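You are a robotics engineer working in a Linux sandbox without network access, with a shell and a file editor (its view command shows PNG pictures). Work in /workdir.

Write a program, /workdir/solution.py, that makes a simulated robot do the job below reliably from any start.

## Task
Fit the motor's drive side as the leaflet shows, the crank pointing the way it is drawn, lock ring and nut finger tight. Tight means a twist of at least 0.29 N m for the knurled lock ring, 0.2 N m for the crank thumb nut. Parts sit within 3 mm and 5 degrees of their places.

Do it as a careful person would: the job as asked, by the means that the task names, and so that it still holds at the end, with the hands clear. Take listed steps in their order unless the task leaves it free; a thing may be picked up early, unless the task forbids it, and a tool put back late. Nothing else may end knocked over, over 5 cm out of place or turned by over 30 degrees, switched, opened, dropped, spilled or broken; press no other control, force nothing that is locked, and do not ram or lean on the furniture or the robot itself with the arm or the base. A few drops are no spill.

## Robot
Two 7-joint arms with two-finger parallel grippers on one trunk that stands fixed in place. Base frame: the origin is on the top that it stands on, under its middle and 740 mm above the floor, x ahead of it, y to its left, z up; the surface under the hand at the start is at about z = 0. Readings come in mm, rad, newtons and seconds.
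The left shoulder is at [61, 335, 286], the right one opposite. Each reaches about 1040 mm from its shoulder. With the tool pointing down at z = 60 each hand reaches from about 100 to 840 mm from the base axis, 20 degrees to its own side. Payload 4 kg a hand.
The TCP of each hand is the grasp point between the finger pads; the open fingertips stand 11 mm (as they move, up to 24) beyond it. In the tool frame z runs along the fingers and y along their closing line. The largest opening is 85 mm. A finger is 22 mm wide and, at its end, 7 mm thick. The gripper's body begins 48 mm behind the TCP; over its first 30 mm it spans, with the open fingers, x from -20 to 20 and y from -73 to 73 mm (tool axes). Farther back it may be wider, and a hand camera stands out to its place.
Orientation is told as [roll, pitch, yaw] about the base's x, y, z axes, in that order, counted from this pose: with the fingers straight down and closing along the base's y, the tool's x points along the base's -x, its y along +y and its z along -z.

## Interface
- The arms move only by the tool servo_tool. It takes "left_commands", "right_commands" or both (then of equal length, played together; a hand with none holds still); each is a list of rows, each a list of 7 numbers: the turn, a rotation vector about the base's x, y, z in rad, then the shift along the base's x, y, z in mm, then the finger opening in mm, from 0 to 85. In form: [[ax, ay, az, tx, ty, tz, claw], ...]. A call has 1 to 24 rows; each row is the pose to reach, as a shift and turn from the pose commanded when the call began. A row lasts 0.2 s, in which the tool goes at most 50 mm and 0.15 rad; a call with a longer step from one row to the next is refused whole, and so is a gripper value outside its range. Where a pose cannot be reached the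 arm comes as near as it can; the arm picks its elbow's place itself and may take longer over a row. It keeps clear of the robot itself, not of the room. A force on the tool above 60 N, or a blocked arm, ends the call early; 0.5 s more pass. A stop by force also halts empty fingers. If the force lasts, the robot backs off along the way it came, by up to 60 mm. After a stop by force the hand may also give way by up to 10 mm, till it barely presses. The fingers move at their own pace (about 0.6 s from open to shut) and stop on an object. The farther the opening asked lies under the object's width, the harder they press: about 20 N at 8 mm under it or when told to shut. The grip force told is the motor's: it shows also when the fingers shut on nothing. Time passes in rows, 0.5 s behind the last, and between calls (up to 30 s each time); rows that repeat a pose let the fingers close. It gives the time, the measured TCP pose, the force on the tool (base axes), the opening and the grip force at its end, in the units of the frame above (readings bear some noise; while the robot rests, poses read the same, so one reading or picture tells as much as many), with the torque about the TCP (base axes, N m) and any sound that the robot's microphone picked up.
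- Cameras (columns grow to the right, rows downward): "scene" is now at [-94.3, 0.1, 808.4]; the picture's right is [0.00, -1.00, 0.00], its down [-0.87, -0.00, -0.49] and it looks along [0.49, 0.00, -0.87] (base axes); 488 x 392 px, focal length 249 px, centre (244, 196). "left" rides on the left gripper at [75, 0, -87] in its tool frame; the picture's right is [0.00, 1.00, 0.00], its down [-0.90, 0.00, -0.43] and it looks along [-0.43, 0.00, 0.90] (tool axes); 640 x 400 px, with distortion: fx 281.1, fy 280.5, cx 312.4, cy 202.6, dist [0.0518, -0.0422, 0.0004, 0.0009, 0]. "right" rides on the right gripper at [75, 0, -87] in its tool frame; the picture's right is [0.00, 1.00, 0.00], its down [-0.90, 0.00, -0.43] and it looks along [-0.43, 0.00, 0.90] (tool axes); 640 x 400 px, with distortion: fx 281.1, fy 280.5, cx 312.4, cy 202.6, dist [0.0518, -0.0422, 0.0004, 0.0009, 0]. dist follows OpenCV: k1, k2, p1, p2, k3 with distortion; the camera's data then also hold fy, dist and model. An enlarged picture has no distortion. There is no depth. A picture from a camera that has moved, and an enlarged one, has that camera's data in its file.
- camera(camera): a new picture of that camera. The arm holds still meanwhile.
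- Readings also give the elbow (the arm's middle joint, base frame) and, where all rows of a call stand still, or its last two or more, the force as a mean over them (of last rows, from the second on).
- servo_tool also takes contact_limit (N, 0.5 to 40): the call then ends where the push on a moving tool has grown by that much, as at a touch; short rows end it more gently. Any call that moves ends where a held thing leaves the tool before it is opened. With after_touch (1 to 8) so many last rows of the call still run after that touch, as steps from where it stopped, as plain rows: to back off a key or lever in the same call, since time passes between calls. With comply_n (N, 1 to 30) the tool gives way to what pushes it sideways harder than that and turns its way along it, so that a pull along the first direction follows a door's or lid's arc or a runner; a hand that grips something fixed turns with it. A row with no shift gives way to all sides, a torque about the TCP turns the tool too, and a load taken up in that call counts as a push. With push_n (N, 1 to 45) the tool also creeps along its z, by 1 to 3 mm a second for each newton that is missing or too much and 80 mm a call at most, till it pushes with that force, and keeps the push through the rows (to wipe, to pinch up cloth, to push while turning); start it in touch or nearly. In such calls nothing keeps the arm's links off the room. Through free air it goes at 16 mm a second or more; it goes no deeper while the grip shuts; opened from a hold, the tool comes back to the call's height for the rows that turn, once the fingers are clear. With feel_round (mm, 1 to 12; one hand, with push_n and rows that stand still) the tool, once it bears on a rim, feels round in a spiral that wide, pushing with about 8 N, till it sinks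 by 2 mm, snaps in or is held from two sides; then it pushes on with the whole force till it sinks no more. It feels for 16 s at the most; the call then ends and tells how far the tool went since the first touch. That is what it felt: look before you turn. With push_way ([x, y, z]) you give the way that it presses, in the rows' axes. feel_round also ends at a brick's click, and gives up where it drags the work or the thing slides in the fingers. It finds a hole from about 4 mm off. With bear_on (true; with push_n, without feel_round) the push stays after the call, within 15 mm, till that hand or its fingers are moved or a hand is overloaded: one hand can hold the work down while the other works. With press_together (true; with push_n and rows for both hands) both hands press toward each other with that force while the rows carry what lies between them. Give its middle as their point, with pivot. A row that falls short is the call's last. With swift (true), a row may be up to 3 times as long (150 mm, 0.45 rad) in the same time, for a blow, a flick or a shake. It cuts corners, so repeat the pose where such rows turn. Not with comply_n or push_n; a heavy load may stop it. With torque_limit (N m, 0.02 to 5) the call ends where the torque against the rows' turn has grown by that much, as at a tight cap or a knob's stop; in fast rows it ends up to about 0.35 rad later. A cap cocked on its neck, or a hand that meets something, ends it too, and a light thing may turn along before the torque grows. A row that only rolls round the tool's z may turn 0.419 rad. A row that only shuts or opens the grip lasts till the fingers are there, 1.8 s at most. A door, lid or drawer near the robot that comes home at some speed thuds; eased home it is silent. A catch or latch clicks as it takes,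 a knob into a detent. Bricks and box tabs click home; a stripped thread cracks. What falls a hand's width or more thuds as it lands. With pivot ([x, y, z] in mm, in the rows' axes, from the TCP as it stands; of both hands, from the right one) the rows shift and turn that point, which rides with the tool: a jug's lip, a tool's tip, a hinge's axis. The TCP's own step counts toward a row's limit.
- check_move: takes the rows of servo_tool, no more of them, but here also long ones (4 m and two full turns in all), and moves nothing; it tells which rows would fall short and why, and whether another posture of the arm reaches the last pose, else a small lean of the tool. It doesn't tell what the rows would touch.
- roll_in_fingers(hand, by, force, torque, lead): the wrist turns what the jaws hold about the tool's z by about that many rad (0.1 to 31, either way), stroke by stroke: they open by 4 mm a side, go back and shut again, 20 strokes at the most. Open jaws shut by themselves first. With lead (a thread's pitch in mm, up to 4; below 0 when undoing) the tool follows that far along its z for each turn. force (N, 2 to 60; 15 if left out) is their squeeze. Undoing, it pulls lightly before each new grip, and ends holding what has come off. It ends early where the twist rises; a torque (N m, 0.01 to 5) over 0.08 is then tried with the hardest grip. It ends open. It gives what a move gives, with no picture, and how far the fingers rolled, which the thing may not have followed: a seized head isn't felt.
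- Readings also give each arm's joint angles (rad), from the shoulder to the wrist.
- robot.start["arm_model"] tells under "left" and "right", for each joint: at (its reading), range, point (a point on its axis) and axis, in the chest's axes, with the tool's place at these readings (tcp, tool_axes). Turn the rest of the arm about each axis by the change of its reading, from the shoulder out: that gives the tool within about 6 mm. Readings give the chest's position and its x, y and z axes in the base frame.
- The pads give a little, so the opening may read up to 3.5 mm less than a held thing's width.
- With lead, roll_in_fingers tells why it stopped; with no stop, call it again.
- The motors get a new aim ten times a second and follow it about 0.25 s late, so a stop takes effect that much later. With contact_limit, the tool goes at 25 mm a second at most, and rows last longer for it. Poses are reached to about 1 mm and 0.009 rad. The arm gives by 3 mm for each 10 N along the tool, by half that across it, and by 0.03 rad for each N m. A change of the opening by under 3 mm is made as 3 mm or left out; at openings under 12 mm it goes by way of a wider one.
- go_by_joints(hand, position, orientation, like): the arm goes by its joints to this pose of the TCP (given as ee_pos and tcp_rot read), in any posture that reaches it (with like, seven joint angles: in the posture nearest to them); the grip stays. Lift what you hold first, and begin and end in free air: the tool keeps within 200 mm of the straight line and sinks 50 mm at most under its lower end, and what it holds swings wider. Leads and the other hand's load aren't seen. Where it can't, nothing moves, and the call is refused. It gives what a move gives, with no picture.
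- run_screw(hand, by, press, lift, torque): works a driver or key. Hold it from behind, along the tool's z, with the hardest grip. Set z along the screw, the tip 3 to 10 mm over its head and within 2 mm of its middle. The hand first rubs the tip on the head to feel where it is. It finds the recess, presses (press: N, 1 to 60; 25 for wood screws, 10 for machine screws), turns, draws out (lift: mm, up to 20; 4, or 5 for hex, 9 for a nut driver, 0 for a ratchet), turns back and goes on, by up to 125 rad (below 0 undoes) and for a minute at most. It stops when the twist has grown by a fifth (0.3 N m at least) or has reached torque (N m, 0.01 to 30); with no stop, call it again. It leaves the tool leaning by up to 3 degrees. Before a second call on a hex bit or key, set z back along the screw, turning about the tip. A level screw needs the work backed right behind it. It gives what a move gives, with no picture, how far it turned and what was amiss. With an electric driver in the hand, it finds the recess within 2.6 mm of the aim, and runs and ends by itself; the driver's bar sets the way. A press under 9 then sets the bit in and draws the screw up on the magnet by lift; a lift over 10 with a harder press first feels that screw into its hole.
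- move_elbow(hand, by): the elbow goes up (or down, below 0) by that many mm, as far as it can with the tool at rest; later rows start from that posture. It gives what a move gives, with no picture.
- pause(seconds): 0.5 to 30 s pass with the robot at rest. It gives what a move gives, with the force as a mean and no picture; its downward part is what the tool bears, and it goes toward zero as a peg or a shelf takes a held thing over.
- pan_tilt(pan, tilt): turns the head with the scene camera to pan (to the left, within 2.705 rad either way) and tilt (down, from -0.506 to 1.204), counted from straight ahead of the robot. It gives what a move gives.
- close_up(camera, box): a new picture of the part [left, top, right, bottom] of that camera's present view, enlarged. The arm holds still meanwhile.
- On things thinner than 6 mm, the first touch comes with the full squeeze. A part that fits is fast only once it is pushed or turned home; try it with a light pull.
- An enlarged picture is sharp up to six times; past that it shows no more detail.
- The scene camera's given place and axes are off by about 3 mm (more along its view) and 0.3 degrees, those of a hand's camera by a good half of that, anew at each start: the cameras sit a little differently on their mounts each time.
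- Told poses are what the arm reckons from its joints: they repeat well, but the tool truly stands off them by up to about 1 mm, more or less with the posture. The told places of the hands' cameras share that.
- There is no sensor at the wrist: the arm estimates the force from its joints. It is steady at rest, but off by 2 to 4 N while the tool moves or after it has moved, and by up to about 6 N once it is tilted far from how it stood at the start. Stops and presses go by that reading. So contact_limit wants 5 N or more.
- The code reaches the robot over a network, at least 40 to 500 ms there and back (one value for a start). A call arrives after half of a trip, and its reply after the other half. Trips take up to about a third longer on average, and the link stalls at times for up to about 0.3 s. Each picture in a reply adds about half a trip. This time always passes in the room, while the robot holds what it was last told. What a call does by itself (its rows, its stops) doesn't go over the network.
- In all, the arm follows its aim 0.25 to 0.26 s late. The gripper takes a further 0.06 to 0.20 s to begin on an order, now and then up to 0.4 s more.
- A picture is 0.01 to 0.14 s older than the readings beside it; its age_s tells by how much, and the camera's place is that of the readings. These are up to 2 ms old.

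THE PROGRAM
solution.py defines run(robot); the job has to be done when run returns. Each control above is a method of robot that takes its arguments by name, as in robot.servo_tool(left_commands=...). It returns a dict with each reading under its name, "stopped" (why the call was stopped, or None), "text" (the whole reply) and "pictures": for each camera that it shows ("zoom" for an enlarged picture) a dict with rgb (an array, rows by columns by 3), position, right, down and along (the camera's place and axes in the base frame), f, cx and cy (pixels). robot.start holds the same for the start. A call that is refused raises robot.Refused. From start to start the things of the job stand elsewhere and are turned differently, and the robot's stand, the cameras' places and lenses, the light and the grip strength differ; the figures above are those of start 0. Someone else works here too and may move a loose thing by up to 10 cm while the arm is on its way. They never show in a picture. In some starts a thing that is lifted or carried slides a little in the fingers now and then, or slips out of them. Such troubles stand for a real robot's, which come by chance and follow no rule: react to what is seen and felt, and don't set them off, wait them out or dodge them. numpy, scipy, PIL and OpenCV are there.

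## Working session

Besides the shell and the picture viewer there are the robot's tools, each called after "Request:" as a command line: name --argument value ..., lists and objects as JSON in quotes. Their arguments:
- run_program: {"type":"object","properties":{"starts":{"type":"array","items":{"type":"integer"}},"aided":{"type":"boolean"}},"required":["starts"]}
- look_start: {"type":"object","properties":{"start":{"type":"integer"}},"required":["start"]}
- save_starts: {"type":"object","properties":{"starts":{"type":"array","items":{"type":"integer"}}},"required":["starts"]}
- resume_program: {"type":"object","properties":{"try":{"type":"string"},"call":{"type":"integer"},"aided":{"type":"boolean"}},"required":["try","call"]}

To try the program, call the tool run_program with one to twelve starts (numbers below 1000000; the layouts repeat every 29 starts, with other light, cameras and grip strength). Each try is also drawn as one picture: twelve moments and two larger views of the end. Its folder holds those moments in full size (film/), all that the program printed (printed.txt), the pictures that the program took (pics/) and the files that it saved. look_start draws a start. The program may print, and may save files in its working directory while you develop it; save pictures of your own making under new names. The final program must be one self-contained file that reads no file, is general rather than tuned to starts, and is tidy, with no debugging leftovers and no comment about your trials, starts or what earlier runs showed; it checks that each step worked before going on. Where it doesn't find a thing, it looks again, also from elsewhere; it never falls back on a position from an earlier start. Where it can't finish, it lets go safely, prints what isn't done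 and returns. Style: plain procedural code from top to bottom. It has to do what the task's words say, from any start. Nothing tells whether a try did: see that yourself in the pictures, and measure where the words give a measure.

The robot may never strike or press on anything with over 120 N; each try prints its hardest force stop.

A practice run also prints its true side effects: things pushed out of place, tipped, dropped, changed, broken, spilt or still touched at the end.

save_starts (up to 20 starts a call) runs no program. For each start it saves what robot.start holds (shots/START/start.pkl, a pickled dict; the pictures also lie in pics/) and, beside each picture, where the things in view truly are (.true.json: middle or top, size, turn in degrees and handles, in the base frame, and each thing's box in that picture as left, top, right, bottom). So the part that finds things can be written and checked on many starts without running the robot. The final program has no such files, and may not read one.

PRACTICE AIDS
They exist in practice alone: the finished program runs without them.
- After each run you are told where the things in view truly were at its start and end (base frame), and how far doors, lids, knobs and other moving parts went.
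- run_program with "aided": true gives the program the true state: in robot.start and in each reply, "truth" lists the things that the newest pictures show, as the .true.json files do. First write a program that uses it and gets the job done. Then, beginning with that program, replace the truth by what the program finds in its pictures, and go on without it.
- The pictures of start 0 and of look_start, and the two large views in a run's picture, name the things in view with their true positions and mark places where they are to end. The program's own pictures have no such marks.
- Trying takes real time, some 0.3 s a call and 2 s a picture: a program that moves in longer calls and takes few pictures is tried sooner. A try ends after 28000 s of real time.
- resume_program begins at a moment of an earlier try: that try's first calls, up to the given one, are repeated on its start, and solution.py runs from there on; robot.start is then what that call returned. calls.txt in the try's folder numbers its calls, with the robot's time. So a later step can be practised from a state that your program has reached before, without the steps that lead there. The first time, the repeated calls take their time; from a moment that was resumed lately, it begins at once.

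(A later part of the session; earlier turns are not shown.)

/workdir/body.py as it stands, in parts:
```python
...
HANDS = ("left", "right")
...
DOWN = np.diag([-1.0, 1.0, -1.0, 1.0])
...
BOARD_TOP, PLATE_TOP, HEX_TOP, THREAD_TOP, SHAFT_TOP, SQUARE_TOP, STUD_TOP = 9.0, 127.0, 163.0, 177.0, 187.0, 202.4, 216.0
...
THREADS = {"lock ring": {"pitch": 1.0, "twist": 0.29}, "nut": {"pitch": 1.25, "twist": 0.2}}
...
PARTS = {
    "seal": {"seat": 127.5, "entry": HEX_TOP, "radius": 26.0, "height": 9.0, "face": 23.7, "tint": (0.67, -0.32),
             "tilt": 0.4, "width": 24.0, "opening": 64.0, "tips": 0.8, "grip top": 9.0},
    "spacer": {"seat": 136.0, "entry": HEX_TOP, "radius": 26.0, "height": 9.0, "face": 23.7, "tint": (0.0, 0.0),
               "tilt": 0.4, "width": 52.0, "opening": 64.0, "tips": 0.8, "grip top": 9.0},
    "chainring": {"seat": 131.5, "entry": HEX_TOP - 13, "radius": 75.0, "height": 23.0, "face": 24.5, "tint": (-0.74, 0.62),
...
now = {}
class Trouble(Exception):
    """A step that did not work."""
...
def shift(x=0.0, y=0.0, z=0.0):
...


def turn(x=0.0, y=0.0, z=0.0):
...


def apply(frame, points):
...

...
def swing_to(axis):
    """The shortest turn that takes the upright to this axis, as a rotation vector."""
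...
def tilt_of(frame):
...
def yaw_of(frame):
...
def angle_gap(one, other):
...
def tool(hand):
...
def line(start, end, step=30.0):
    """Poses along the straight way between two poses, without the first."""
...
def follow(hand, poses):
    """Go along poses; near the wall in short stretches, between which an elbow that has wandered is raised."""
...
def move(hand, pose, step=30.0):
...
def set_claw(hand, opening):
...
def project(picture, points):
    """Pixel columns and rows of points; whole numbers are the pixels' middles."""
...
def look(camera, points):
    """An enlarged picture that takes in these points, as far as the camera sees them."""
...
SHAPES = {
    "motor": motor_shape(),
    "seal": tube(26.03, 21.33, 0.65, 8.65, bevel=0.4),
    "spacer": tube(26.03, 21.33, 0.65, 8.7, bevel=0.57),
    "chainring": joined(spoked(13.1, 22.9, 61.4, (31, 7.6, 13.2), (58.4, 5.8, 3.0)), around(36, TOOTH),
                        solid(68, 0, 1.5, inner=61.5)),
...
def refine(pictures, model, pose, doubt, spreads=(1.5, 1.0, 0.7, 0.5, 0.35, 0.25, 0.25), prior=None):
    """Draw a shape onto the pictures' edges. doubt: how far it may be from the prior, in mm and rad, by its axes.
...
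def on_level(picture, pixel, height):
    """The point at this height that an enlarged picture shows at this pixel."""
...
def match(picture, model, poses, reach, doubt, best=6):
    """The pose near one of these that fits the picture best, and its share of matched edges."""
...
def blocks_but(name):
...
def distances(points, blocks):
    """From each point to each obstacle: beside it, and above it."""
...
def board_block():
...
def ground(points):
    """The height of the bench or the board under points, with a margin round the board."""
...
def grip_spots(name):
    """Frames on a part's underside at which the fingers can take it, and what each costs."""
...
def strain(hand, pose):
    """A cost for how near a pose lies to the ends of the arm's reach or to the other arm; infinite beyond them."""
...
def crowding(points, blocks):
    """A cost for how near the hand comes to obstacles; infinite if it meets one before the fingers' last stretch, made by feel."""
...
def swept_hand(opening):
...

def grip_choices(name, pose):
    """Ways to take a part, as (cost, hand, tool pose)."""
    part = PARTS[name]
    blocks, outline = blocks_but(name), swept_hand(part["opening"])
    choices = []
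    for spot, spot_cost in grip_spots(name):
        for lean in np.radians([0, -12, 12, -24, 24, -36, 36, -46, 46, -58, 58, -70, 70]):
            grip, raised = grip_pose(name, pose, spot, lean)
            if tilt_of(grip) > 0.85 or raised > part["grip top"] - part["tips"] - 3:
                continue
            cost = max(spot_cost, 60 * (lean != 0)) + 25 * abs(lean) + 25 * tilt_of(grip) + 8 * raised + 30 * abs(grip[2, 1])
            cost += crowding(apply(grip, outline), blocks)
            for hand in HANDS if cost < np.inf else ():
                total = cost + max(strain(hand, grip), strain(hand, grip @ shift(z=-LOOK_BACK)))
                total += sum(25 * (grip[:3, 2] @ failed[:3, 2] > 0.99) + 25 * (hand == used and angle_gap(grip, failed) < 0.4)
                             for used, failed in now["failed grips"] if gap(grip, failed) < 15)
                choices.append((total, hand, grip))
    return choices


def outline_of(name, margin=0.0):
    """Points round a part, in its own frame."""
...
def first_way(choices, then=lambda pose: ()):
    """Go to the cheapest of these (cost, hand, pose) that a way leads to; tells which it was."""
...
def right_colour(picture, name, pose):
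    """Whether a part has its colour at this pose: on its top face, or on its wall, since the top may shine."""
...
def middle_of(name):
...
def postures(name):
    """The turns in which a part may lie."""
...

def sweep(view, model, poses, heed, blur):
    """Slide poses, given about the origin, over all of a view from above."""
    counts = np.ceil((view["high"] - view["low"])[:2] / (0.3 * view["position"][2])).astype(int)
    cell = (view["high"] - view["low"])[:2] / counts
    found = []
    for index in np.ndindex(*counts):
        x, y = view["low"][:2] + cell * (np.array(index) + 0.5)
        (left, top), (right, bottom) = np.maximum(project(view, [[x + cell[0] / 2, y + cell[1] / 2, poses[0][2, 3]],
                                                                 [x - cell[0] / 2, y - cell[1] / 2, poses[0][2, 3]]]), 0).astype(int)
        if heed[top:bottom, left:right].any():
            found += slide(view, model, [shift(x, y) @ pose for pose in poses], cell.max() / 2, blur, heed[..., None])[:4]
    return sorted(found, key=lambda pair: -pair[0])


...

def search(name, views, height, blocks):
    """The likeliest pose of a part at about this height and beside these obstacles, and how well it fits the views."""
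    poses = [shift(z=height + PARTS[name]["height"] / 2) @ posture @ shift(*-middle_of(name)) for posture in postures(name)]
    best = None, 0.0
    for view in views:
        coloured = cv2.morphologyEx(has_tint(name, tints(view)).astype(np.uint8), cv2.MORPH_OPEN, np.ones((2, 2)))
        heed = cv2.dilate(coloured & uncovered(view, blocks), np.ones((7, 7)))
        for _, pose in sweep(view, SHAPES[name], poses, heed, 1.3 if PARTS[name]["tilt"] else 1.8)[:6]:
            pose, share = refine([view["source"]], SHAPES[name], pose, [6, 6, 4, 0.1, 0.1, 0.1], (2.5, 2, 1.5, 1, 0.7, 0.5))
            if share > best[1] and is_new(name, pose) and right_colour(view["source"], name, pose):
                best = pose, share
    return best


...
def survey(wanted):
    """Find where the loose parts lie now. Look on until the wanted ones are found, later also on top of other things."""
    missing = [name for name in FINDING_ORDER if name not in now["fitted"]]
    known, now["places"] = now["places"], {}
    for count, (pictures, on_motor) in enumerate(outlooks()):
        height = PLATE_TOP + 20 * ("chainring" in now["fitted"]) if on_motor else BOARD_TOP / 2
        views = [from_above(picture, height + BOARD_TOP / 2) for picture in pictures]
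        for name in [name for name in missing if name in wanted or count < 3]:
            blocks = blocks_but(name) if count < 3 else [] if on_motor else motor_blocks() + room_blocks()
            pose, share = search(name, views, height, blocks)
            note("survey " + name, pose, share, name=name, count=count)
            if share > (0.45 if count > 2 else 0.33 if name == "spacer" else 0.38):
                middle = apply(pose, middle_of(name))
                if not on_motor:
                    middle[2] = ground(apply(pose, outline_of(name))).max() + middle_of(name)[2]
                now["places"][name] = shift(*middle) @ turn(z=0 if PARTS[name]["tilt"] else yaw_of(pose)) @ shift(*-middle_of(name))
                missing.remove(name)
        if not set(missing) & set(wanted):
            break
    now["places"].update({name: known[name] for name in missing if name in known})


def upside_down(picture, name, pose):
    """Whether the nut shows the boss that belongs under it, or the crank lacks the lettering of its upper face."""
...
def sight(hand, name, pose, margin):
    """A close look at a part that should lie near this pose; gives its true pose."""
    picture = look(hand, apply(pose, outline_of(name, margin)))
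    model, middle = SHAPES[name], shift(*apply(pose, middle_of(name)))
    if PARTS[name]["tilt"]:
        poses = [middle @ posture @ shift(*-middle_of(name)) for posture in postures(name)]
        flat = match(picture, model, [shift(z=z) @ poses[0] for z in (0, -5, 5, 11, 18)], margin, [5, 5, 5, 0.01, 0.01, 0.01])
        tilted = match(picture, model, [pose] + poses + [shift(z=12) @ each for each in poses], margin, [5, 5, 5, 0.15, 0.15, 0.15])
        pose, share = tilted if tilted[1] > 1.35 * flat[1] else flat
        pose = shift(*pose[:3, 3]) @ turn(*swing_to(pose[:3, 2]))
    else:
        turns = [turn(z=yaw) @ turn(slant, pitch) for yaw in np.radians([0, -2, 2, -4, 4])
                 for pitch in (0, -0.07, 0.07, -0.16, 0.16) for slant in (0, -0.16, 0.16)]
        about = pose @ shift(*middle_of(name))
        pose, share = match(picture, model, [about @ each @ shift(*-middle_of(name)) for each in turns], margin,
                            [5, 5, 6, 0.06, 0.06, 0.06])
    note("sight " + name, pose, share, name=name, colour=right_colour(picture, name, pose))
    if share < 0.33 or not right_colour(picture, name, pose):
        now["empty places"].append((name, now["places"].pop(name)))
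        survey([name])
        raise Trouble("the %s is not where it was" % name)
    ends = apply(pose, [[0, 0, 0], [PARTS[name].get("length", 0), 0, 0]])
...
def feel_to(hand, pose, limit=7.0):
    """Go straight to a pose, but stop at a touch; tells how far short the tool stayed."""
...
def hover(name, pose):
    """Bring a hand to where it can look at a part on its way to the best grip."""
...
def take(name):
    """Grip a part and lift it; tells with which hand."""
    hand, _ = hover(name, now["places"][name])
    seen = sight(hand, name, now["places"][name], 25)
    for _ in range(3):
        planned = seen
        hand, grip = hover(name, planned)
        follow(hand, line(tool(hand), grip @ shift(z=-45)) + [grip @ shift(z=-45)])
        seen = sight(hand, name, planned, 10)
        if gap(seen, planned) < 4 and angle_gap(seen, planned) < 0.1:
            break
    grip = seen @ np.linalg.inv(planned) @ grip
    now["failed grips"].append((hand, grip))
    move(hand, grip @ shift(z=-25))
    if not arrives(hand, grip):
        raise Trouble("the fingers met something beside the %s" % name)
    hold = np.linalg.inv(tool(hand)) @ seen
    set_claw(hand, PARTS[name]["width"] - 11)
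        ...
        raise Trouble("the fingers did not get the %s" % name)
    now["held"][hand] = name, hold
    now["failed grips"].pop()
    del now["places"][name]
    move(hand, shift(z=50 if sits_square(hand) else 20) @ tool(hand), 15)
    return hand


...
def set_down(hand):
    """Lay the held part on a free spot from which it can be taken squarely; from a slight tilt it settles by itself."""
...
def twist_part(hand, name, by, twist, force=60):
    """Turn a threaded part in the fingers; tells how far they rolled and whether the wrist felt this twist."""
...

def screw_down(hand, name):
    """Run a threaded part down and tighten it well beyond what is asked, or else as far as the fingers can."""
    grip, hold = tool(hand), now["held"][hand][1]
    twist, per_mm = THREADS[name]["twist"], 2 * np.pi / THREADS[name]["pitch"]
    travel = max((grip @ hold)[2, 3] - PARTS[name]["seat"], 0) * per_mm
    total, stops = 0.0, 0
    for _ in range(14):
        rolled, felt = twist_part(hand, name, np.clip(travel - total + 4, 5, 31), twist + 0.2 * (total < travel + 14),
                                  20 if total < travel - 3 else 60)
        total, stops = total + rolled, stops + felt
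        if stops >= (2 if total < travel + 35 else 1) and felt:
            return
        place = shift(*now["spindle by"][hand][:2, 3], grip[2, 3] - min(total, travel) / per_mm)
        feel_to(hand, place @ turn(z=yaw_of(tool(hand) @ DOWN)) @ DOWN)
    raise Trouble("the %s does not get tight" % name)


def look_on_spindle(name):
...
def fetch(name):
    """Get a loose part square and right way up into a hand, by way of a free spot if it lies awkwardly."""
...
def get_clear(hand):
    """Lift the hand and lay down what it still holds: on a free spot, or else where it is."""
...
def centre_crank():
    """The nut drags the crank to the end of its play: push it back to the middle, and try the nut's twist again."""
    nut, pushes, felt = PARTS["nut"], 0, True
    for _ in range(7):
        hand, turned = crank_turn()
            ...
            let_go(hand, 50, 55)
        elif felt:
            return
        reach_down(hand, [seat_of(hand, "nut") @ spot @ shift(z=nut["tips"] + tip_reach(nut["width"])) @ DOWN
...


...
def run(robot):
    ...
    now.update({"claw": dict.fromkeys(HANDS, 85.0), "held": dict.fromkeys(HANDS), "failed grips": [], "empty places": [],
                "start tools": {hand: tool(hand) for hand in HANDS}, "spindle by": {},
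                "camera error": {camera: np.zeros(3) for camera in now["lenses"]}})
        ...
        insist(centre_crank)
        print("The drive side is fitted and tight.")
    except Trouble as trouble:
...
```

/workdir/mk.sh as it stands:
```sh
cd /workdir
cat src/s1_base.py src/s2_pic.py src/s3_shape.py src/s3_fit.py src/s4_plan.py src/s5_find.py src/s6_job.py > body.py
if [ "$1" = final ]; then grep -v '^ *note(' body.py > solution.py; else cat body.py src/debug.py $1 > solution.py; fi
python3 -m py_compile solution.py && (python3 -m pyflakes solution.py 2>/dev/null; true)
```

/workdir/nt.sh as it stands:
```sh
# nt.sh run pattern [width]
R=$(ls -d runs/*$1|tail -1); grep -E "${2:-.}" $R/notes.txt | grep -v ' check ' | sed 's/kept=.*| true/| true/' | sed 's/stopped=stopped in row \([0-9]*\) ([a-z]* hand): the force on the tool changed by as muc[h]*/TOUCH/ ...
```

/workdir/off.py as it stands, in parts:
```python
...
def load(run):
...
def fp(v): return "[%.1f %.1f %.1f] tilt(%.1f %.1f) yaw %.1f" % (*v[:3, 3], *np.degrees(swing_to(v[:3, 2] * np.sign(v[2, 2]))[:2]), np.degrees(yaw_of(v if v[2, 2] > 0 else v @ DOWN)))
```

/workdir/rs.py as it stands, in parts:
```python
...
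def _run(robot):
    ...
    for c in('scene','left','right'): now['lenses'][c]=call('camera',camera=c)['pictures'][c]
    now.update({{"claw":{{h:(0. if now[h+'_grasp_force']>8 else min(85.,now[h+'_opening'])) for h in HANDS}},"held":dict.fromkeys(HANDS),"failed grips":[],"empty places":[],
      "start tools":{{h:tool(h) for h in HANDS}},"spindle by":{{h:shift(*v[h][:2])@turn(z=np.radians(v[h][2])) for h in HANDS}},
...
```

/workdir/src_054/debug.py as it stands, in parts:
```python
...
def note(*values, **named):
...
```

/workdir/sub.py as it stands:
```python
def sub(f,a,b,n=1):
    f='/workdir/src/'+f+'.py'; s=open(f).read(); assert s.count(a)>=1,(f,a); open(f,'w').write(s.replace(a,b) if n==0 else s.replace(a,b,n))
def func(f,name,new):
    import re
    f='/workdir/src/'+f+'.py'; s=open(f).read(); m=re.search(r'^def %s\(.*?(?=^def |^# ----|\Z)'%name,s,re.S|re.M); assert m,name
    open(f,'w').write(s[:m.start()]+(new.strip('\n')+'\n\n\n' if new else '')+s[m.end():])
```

```bash
cd /workdir && cat > e3.py <<'EOF'
from sub import *
sub('s5_find','''def sweep(view,''','''def edge_postures(name):
    """The turns in which a ring may stand on its edge, if it has been in the fingers and so may have fallen."""
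    part = PARTS[name]
    ways = np.arange(24) * np.pi / 24 if part["tilt"] and name == now["last taken"] else ()
    return [shift(z=part["radius"] - part["height"] / 2) @ turn(z=way) @ turn(y=np.pi / 2) for way in ways]


def sweep(view,''')
sub('s5_find','def search(name, views, height, blocks):','def search(name, turns, views, height, blocks):')
sub('s5_find','''@ posture @ shift(*-middle_of(name)) for posture in postures(name)]
    best =''','''@ posture @ shift(*-middle_of(name)) for posture in turns]
    best =''')
sub('s5_find','pose, share = search(name, views, height, blocks)','pose, share = search(name, postures(name) + edge_postures(name) * (count > 2), views, height, blocks)')
sub('s5_find','''        pose, share = tilted if tilted[1] > 1.35 * flat[1] else flat
''','''        pose, share = tilted if tilted[1] > 1.35 * flat[1] else flat
        if share < 0.45 and edge_postures(name):
            poses = [middle @ posture @ shift(*-middle_of(name)) for posture in edge_postures(name)]
            standing = match(picture, model, poses, margin, [5, 5, 5, 0.1, 0.1, 0.1])
            pose, share = standing if standing[1] > 0.45 else (pose, share)
''')
sub('s4_plan','''def grip_choices(name, pose):
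    """Ways to take a part, as (cost, hand, tool pose)."""
    part = PARTS[name]
    blocks, outline = blocks_but(name), swept_hand(part["opening"])
    choices = []
    for spot, spot_cost in grip_spots(name):
''','''def on_edge(pose):
    return tilt_of(pose) > 1.15


def grip_choices(name, pose):
    """Ways to take a part, as (cost, hand, tool pose). A ring on its edge is taken across its level diameter."""
    part, spots = PARTS[name], grip_spots(name)
    if on_edge(pose):
        pose = shift(*apply(pose, [0, 0, part["height"] / 2]) - [0, 0, 7]) @ turn(z=np.arctan2(pose[1, 2], pose[0, 2]))
        spots = [(turn(z=yaw), 0) for yaw in (0, np.pi)]
    blocks, outline = blocks_but(name), swept_hand(part["opening"])
    choices = []
    for spot, spot_cost in spots:
''')
sub('s6_job','''        hand, grip = hover(name, planned)
        follow(''','''        hand, grip = hover(name, planned)
        if on_edge(planned):
            break
        follow(''')
sub('s6_job','''            break
    grip = seen @''','''            break
    if angle_gap(seen, planned) > 0.5:
        raise Trouble("the %s does not lie still" % name)
    grip = seen @''')
sub('s6_job','''    now["held"][hand] = name, hold
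    now["failed grips"].pop()
''','''    if hold[2, 2] > 0:
        hold = hold @ shift(z=PARTS[name]["height"]) @ turn(x=np.pi)
    now["held"][hand], now["last taken"] = (name, hold), name
    now["failed grips"].pop()
''')
sub('s6_job','''"start tools": {hand: tool(hand) for hand in HANDS}, "spindle by": {},''','''"start tools": {hand: tool(hand) for hand in HANDS}, "spindle by": {}, "last taken": None,''')
func('s6_job','screw_down','''def screw_down(hand, name):
    """Run a threaded part down and tighten it well beyond what is asked; weak fingers slip, and get there by more strokes."""
    grip, hold = tool(hand), now["held"][hand][1]
    twist, per_mm = THREADS[name]["twist"], 2 * np.pi / THREADS[name]["pitch"]
    travel = max((grip @ hold)[2, 3] - PARTS[name]["seat"], 0) * per_mm
    beyond = travel + 14 + 2 * np.clip(30 - now[hand + "_grasp_force"], 0, 10)
    total, stops = 0.0, 0
    for _ in range(18):
        rolled, felt = twist_part(hand, name, np.clip(travel - total + 4, 5, 31), twist + 0.2 * (total < beyond),
                                  20 if total < travel - 3 else 60)
        total, stops = total + rolled, stops + felt
        if felt and stops >= (2 if total < beyond + 10 else 1):
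            return
        place = shift(*now["spindle by"][hand][:2, 3], grip[2, 3] - min(total, travel) / per_mm)
        feel_to(hand, place @ turn(z=yaw_of(tool(hand) @ DOWN)) @ DOWN)
    raise Trouble("the %s does not get tight" % name)
''')
sub('s6_job','''    """The nut drags the crank to the end of its play: push it back to the middle, and try the nut's twist again."""
    nut, pushes, felt = PARTS["nut"], 0, True
    for _ in range(7):''','''    """The nut drags the crank to the end of its play: push it back to the middle, and tighten the nut again.

    It is done once the nut has held the twist, or the fingers have slipped on it three times.
    """
    nut, pushes, felt = PARTS["nut"], 0, True
    for tries in range(8):''')
sub('s6_job','        elif felt:\n','        elif felt or tries >= 3:\n')
sub('s6_job','The drive side is fitted and tight.','The drive side is fitted and finger tight.')
EOF
python3 e3.py; sed -i 's/"failed grips":\[\],/"failed grips":[],"last taken":None,/' rs.py; sh mk.sh; cat off.py
```

```text
import sys,time,pickle,json,os,glob
def note(*a,**k): pass
exec(open('body.py').read())
from dv import sets,sheet
TRUE={'seal':'dust seal','spacer':'chainring spacer','chainring':'dished chainring','guard':'chain guard','lock ring':'knurled lock ring','bush':'spindle bush','crank':'short crank','nut':'crank thumb nut'}
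def true_pose(o,name): return shift(*o['centre'])@turn(z=np.radians(o['yaw']))@shift(-74 if name=='crank' else 0,0,-PARTS[name]['height']/2)
def true_spindle(d): c=d['truth']['cradled motor']['centre']; return shift(c[0],c[1]-30,0)@turn(z=-np.pi/2)
def overlay(pic,model,pose,col=(0,255,0),im=None):
    im=pic['rgb'].copy() if im is None else im
    e=seen_edges(pic,model,pose)
    if len(e[0]):
        _,px,n=drawn(pic,e,pose); off,sure=nearest_edges(pic,px,n,np.hypot(.25*pixels_per_mm(pic,pose[:3,3]),.7))
        for p,s in zip(px,sure): cv2.circle(im,tuple(int(round(v*16)) for v in p),20,col if s>.4 else (255,0,255),-1,cv2.LINE_AA,4)
    return im
def load(run):
    run=run if '/' in run else sorted(glob.glob('runs/*'+run))[-1]
    L=pickle.load(open(run+'/log.pkl','rb'))
    for e in L: e['pic']['rgb']=cv2.imdecode(e['pic']['rgb'],-1)
    return L
def fp(v): return "[%.1f %.1f %.1f] tilt(%.1f %.1f) yaw %.1f" % (*v[:3, 3], *np.degrees(swing_to(v[:3, 2] * np.sign(v[2, 2]))[:2]), np.degrees(yaw_of(v if v[2, 2] > 0 else v @ DOWN)))
```

```bash
cd /workdir && cat > t10.py <<'EOF'
WHICH='052_start67'
def test(hand):
    global grip_choices
    survey(PARTS)
    plain=grip_choices
    for name,yaws in (('spacer',(0,180)),('nut',(45,225)),('bush',(90,270)),('lock ring',(130,310)),('seal',(20,200))):
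        try:
            grip_choices=lambda n,p:[c for c in plain(n,p) if 0.7<tilt_of(c[2])<0.85]
            hand=take(name)
            grip_choices=plain
            hold=now['held'][hand][1]; R=PARTS[name]['radius']; blocks=blocks_but(name); ch=[]
            for x in (150,200,300,350):
              for y in np.arange(-400,500,40):
                for yaw in np.radians(yaws):
                  for k in range(24):
                    place=shift(x,y,ground(np.array([x,y,0.]))+R+1)@turn(z=yaw)@turn(y=np.pi/2)@turn(z=k*np.pi/12)@shift(z=-PARTS[name]['height']/2)
                    pose=place@np.linalg.inv(hold)
                    if pose[2,2]<-0.6 and distances(np.array([x,y,0.]),blocks)[0].min()>70 and abs(distances(np.array([x,y,0.]),[board_block()])[0][0])>25:
                        c=strain(hand,pose)+500*abs(pose[2,1])
                        if c<200: ch.append((c+crowding(apply(pose,swept_hand(70)),blocks),hand,shift(z=30)@pose))
            _,above=first_way(ch)
            feel_to(hand,shift(z=-30)@above); set_claw(hand,85); now['held'][hand]=None
            move(hand,tool(hand)@shift(z=-70)); note('STOOD',above@hold)
        except Trouble as t: note('TROUBLE0 %s'%t); grip_choices=plain; get_clear(hand); continue
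        for k in range(4):
            try:
                for h in HANDS: get_clear(h)
                hand=fetch(name)
                note('FETCHED')
                set_down(hand); get_clear(hand)
                break
            except Trouble as t:
                note('TROUBLE %s'%t)
EOF
python3 rs.py t10.py 052_start67
```

```text
(no output)
```

Request:
resume_program --try "runs/052_start67" --call 29 --aided true

```text
start 67: the program ran to its end; ended at 638 s after 378 calls; force stops 0; side effects: none; picture: runs/058_start67/film.png
truly, at the start (base frame, mm): dust seal middle [177.0, 342.0, 14.0], turned 2.0 degrees; chainring spacer middle [118.0, -22.0, 9.0], turned 113.0 degrees; dished chainring middle [315.0, 325.0, 21.0], turned -78.0 degrees; chain guard middle [343.0, -177.0, 20.0], turned 79.0 degrees; short crank middle [175.0, 127.0, 18.0], turned -94.0 degrees; knurled lock ring middle [188.0, -109.0, 15.0], turned 76.0 degrees; crank thumb nut middle [94.0, -114.0, 7.0], turned -158.0 degrees; cradled motor middle [305.0, 94.0, 113.0], turned -90.0 degrees; motor leaflet middle [528.0, 354.0, 133.0], turned -89.0 degrees; drive kit board middle [275.0, 90.0, 5.0], turned -90.0 degrees
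truly, at the end (base frame, mm): dust seal middle [371.0, -325.0, 5.0], turned 163.0 degrees; chainring spacer middle [108.0, -27.0, 5.0], turned 127.0 degrees; dished chainring middle [315.0, 325.0, 21.0], turned -78.0 degrees; chain guard middle [343.0, -177.0, 20.0], turned 79.0 degrees; spindle bush middle [461.0, -354.0, 5.0], turned 84.0 degrees; short crank middle [175.0, 127.0, 18.0], turned -94.0 degrees; knurled lock ring middle [190.0, -86.0, 15.0], turned 152.0 degrees; crank thumb nut middle [341.0, -386.0, 7.0], turned 5.0 degrees; motor leaflet middle [528.0, 354.0, 133.0], turned -89.0 degrees; cradled motor middle [305.0, 94.0, 113.0], turned -90.0 degrees; drive kit board middle [275.0, 90.0, 5.0], turned -90.0 degrees
END fitted 0 t 638 real 793 cpu 76
```

```bash
cd /workdir; grep -v "count=0\|hover\|feel_to\|check\|elbow" runs/058_start67/notes.txt | sed 's/ colour=True//; s/kept=.*pitch/pitch/; s/ yaw [-0-9.]*//' | cut -c1-150
```

```text
68 #2 sight spacer [119.1 -22.9 6.2] tilt(0.4 -11.4) 0.59  | true [118.0, -22.0, 9.0] t11 y113.0 err [ 0.2 -0.9  1.7]
72 #3 sight spacer [135.1 -36.8 6.6] tilt(-0.1 -25.2) 0.57  | true [118.0, -22.0, 9.0] t11 y113.0 err [ 15.2 -14.8   1.7]
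78 #4 sight spacer [137.8 -35.2 8.0] tilt(-0.1 -23.3) 0.62  | true [118.0, -22.0, 9.0] t11 y113.0 err [ 18.  -13.1   3.1]
82 #4 shut opening=41.20 force=0.00 
84 #4 TROUBLE0 the fingers did not get the spacer 
87 #5 sight nut [94.6 -114.4 0.9] tilt(0.3 -0.3) 0.72  | true [94.0, -114.0, 7.0] t0 y-158.0 err [ 0.5 -0.5  0.9]
91 #6 sight nut [94.2 -114.5 0.7] tilt(0.4 -0.3) 0.73  | true [94.0, -114.0, 7.0] t0 y-158.0 err [ 0.2 -0.6  0.7]
96 #6 shut opening=27.60 force=31.20 
111 #6 STOOD [195.1 -404.9 44.5] tilt(-63.6 63.6) 
120 #10 survey nut None 0.00 count=1 
120 #12 survey nut [176.9 -421.9 -1.5] tilt(-9.0 22.4) 0.66 count=2  | true [183.0, -419.0, 7.0] t0 y50.0 err [-3.4 -1.9 -2.1]
141 #13 sight nut [183.1 -418.7 1.4] tilt(0.0 -0.6) 0.68  | true [183.0, -419.0, 7.0] t0 y50.0 err [0.1 0.3 1.4]
145 #14 sight nut [182.4 -419.1 0.8] tilt(0.1 -0.5) 0.70  | true [183.0, -419.0, 7.0] t0 y50.0 err [-0.7 -0.2  0.8]
150 #14 shut opening=27.60 force=31.00 
156 #14 set down [343.4 -378.8 48.9] tilt(-29.9 17.0) choices=325 
164 #15 sight nut [340.4 -383.5 4.2] tilt(-0.1 -0.2) 0.59  | true [340.0, -384.0, 7.0] t0 y95.0 err [0.3 0.5 4.2]
168 #16 sight nut [340.1 -383.9 1.9] tilt(-0.1 -0.1) 0.59  | true [340.0, -384.0, 7.0] t0 y95.0 err [0.1 0.1 1.9]
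174 #16 shut opening=27.60 force=31.90 
176 #17 hold nut [339.7 -384.7 50.3] tilt(-0.2 -0.5) 0.62 pitch=0.25  | true [341.0, -384.0, 57.0] t1 y95.0 err [-1.4 -0.7  0.3]
176 #17 FETCHED 
186 #17 set down [339.7 -385.5 46.0] tilt(0.1 -0.2) choices=372 
205 #18 sight bush [184.5 -172.9 8.9] tilt(0.6 0.1) 0.75  | true [185.0, -172.0, 14.0] t0 y-74.0 err [-0.5 -1.  -0.6]
209 #19 sight bush [184.9 -173.6 9.0] tilt(0.5 0.1) 0.74  | true [185.0, -172.0, 14.0] t0 y-74.0 err [-0.1 -1.7 -0.5]
214 #19 shut opening=28.00 force=30.60 
229 #19 STOOD [200.0 -324.5 45.0] tilt(-90.0 0.0) 
258 #22 sight bush [207.8 -327.0 22.8] tilt(-89.5 -0.4) 0.67  | true [199.0, -322.0, 14.0] t90 y-180.0 err [ 8.7 -0.5  8.8]
269 #22 shut opening=21.20 force=17.20 
271 #22 TROUBLE the fingers did not get the bush 
277 #23 sight bush [210.5 -328.2 14.5] tilt(-88.0 -0.1) 0.72  | true [211.0, -324.0, 14.0] t90 y180.0 err [-0.5  0.3  0.7]
284 #23 shut opening=28.00 force=31.70 
293 #23 set down [449.2 -343.9 38.7] tilt(-24.3 -24.3) choices=292 
300 #24 sight bush [459.6 -355.2 1.4] tilt(0.3 0.3) 0.73  | true [460.0, -355.0, 5.0] t0 y-6.0 err [-0.3 -0.2  0.9]
306 #25 sight bush [459.2 -354.7 -0.5] tilt(-0.4 -0.4) 0.78  | true [460.0, -355.0, 5.0] t0 y-6.0 err [-0.8  0.3 -1. ]
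313 #25 shut opening=27.60 force=31.80 
314 #26 hold bush [458.6 -355.0 49.7] tilt(-0.3 -0.3) 0.77 pitch=0.61  | true [460.0, -355.0, 55.0] t0 y-6.0 err [-1.5  0.1 -0.8]
314 #26 FETCHED 
326 #26 set down [460.2 -354.9 44.5] tilt(-0.6 0.2) choices=342 
346 #27 sight lock ring [188.3 -110.0 10.8] tilt(0.5 0.1) 0.57  | true [188.0, -109.0, 15.0] t0 y76.0 err [ 0.3 -1.   1.3]
350 #28 sight lock ring [187.8 -109.5 9.4] tilt(0.2 0.2) 0.66  | true [188.0, -109.0, 15.0] t0 y76.0 err [-0.2 -0.5 -0.1]
355 #28 shut opening=46.40 force=30.30 
375 #28 STOOD [196.5 -115.8 63.5] tilt(68.9 57.9) 
381 #32 survey lock ring None 0.00 count=1 
381 #34 survey lock ring [180.7 -117.6 2.4] tilt(-15.8 -19.6) 0.57 count=2  | true [188.0, -130.0, 32.0] t90 y-140.0 err [ -9.2  13.9 -24.6]
402 #35 sight lock ring [191.6 -133.8 32.7] tilt(-68.8 -57.7) 0.70  | true [188.0, -130.0, 32.0] t90 y-140.0 err [0.  0.4 0.8]
410 #35 shut opening=46.40 force=31.50 
414 #35 set down [192.5 -88.7 63.8] tilt(26.3 22.2) choices=253 
421 #36 sight lock ring [196.7 -92.3 9.8] tilt(1.0 0.4) 0.61  | true [197.0, -93.0, 15.0] t180 y152.0 err [-0.3  0.6  0.3]
425 #37 sight lock ring [196.9 -92.6 10.0] tilt(0.2 0.0) 0.61  | true [197.0, -93.0, 15.0] t180 y152.0 err [-0.1  0.4  0.5]
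430 #37 shut opening=46.40 force=31.50 
432 #38 hold lock ring [196.5 -92.6 59.0] tilt(0.3 0.3) 0.68 pitch=0.78  | true [197.0, -93.0, 64.0] t180 y152.0 err [-0.5  0.4  0.5]
432 #38 FETCHED 
435 #38 set down [190.1 -85.3 52.4] tilt(-0.4 -0.7) choices=291 
451 #39 sight seal [177.2 343.5 9.3] tilt(-0.2 0.5) 0.68  | true [177.0, 342.0, 14.0] t0 y2.0 err [ 0.2  1.5 -0.2]
455 #40 sight seal [176.8 343.2 9.0] tilt(-0.3 -0.1) 0.67  | true [177.0, 342.0, 14.0] t0 y2.0 err [-0.3  1.2 -0.5]
460 #40 shut opening=24.40 force=31.60 
479 #40 STOOD [195.8 -241.5 66.0] tilt(-30.8 84.6) 
489 #44 survey seal None 0.00 count=1 
489 #46 survey seal [180.5 -243.7 6.4] tilt(8.3 15.2) 0.30 count=2  | true [200.0, -243.0, 35.0] t90 y111.0 err [-18.3  -1.3 -24.3]
506 #48 survey seal None 0.00 count=3 
522 #50 survey seal [227.0 -33.6 123.3] tilt(-3.7 -19.5) 0.35 count=4  | true [200.0, -243.0, 35.0] t90 y111.0 err [ 25.5 209.6  92.6]
537 #52 survey seal None 0.00 count=5 
552 #54 survey seal None 0.00 count=6 
565 #56 survey seal None 0.00 count=7 
583 #58 survey seal [194.1 -244.3 30.9] tilt(-31.3 82.9) 0.54 count=8  | true [200.0, -243.0, 35.0] t90 y111.0 err [-1.7  0.3 -4. ]
590 #59 sight seal [195.0 -244.8 35.0] tilt(31.8 -84.1) 0.75  | true [200.0, -243.0, 35.0] t90 y111.0 err [-0.8 -0.2  0. ]
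597 #59 shut opening=24.40 force=29.50 
606 #59 set down [366.1 -315.5 52.3] tilt(-32.2 -12.0) choices=153 
613 #60 sight seal [368.3 -322.9 0.1] tilt(-0.2 -0.1) 0.79  | true [369.0, -323.0, 5.0] t0 y73.0 err [-0.7  0.1 -0.4]
617 #61 sight seal [368.4 -322.7 0.2] tilt(-0.5 -0.1) 0.79  | true [369.0, -323.0, 5.0] t0 y73.0 err [-0.6  0.3 -0.3]
623 #61 shut opening=24.40 force=29.30 
624 #61 FETCHED 
631 #61 set down [369.8 -325.2 43.5] tilt(0.1 -0.1) choices=167 
```

```bash
cd /workdir && python3 sh.py 3 480 058_start67:2,3,4,22,35,59; grep "hover" runs/058_start67/notes.txt | head -3 | cut -c1-150
```

```text
68 #1 hover right [196.6 -70.6 115.3] tilt(23.0 39.8) yaw 150.0 best=111.64 lean=46.00 elbow=-59.43 
70 #2 hover right [195.6 -78.4 107.6] tilt(27.7 39.9) yaw 153.2 best=119.12 lean=48.57 elbow=-74.23 
76 #3 hover right [214.5 -67.6 110.0] tilt(15.5 43.2) yaw 169.0 best=127.83 lean=45.86 elbow=-72.33 
```

View /workdir/pics/a.png

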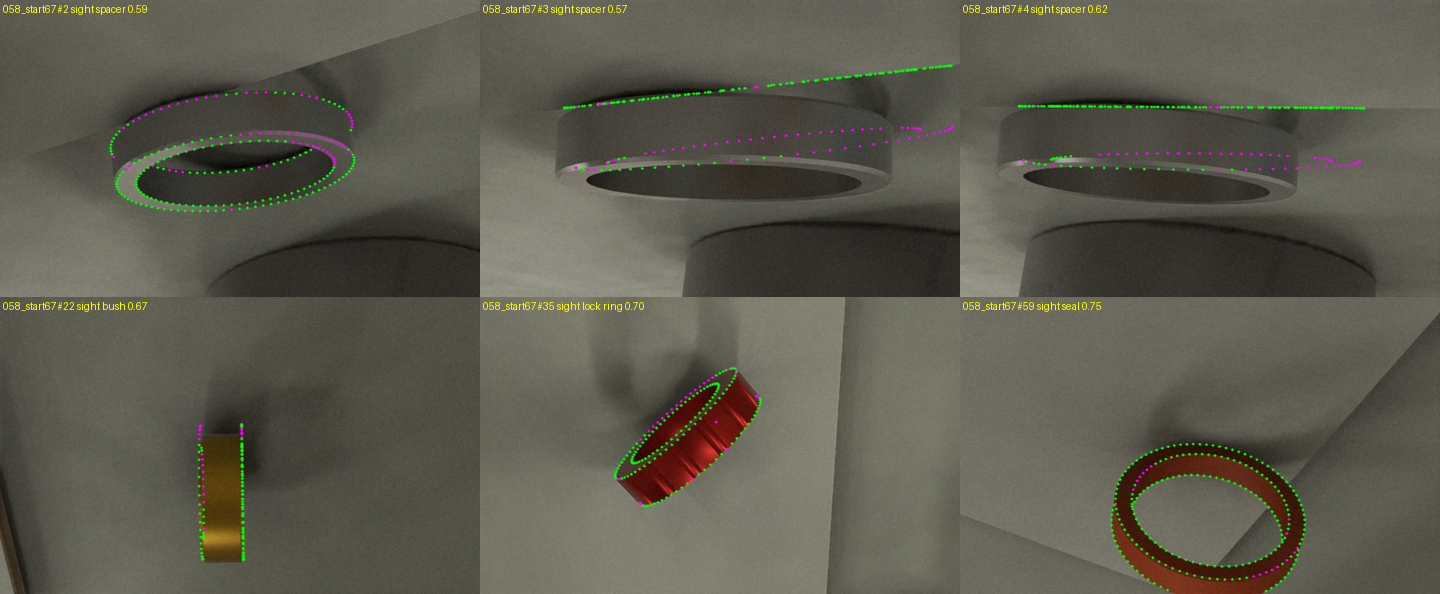

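```bash
cd /workdir && cat > e4.py <<'EOF'
from sub import *
func('s5_find','sight','''def ring_pose(picture, name, near, margin):
    """Fit a ring near a pose: flat if that will do, else tipped, else on its edge. Seen edgeways it would fit any line."""
    model, middle, own = SHAPES[name], shift(*apply(near, middle_of(name))), shift(*-middle_of(name))
    to_eye = picture["position"] - middle[:3, 3]
    tipped = [shift(z=z) @ middle @ posture @ own for z in (0, 12) for posture in postures(name)
              if posture[:3, 2] @ to_eye > 0.15 * np.linalg.norm(to_eye)]
    flat = match(picture, model, [shift(z=z) @ middle @ own for z in (0, -5, 5, 11, 18)], margin, [5, 5, 5, 0.01, 0.01, 0.01])
    tilted = match(picture, model, [near] + tipped, margin, [5, 5, 5, 0.15, 0.15, 0.15])
    pose, share = tilted if tilted[1] > 1.35 * flat[1] else flat
    if share < 0.45 and edge_postures(name):
        standing = match(picture, model, [middle @ posture @ own for posture in edge_postures(name)], margin, [5, 5, 5, 0.1, 0.1, 0.1])
        pose, share = standing if standing[1] > 0.45 else (pose, share)
    centre = apply(pose, middle_of(name))
    level = ground(centre) + PARTS[name]["radius"]
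    if on_edge(pose) and abs(centre[2] - level) < 12:
        pose = shift(*on_level(picture, project(picture, centre), level) - centre) @ pose
    return shift(*pose[:3, 3]) @ turn(*swing_to(pose[:3, 2])), share


def sight(hand, name, pose, margin):
    """A close look at a part that should lie near this pose; gives its true pose."""
    picture = look(hand, apply(pose, outline_of(name, margin)))
    if PARTS[name]["tilt"]:
        pose, share = ring_pose(picture, name, pose, margin)
    else:
        turns = [turn(z=yaw) @ turn(slant, pitch) for yaw in np.radians([0, -2, 2, -4, 4])
                 for pitch in (0, -0.07, 0.07, -0.16, 0.16) for slant in (0, -0.16, 0.16)]
        about = pose @ shift(*middle_of(name))
        pose, share = match(picture, SHAPES[name], [about @ each @ shift(*-middle_of(name)) for each in turns], margin,
                            [5, 5, 6, 0.06, 0.06, 0.06])
    note("sight " + name, pose, share, name=name, colour=right_colour(picture, name, pose))
    if share < 0.33 or not right_colour(picture, name, pose):
        now["empty places"].append((name, now["places"].pop(name)))
        survey([name])
        raise Trouble("the %s is not where it was" % name)
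    ends = apply(pose, [[0, 0, 0], [PARTS[name].get("length", 0), 0, 0]])
    inside = distances(ends.mean(0), [board_block()])[0][0]
    level = BOARD_TOP * (inside < 0 if abs(inside) > 8 else ends[:, 2].mean() > BOARD_TOP / 2)
    if tilt_of(pose) < 0.03 and np.abs(ends[:, 2] - level).max() < (7 if name == "nut" else 4):
        flat = shift(*on_level(picture, project(picture, pose[:3, 3]), level)) @ turn(z=yaw_of(pose))
        pose = refine([picture], SHAPES[name], flat, [3, 3, 0.01, 1e-4, 1e-4, 1e-4 if PARTS[name]["tilt"] else 0.03])[0]
    now["places"][name] = pose
    now["upside down"] = upside_down(picture, name, pose)
    return pose
''')
EOF
python3 e4.py; sh mk.sh; cat > o5.py <<'EOF'
exec(open('off.py').read())
L=load('058_start67'); now['spindle']=L[2]['spindle']
near=L[2]['notes'][0][1][0]
for k in (3,4):
    now['last taken']=None
    p,s=ring_pose(L[k]['pic'],'spacer',near,10); print(k,fp(p),s)
now['last taken']='bush'
p,s=ring_pose(L[22]['pic'],'bush',shift(200,-322,0),25); print(apply(p,middle_of('bush')),s)
L=load('055_start1178'); now['spindle']=L[49]['spindle']
for k in (49,52):
    p,s=ring_pose(L[k]['pic'],'bush',shift(296,-450,0),25); print(apply(p,middle_of('bush')),fp(p),s)
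EOF
python3 o5.py
```

```text
3 [118.5 -22.4 6.0] tilt(-0.0 -11.2) yaw -0.0 0.5610812352206545
4 [118.3 -22.3 5.9] tilt(0.0 -11.1) yaw 0.0 0.5411542518090071
[ 199.4746574  -322.28232301   14.        ] 0.6573558482100057
[ 292.86106848 -444.95923491   14.        ] [293.9 -449.3 13.9] tilt(-86.1 -21.1) yaw 0.0 0.6881712527670701
[ 292.84346825 -444.97453807   14.        ] [293.9 -449.3 13.9] tilt(-86.0 -21.8) yaw 0.0 0.6594396756246765
```

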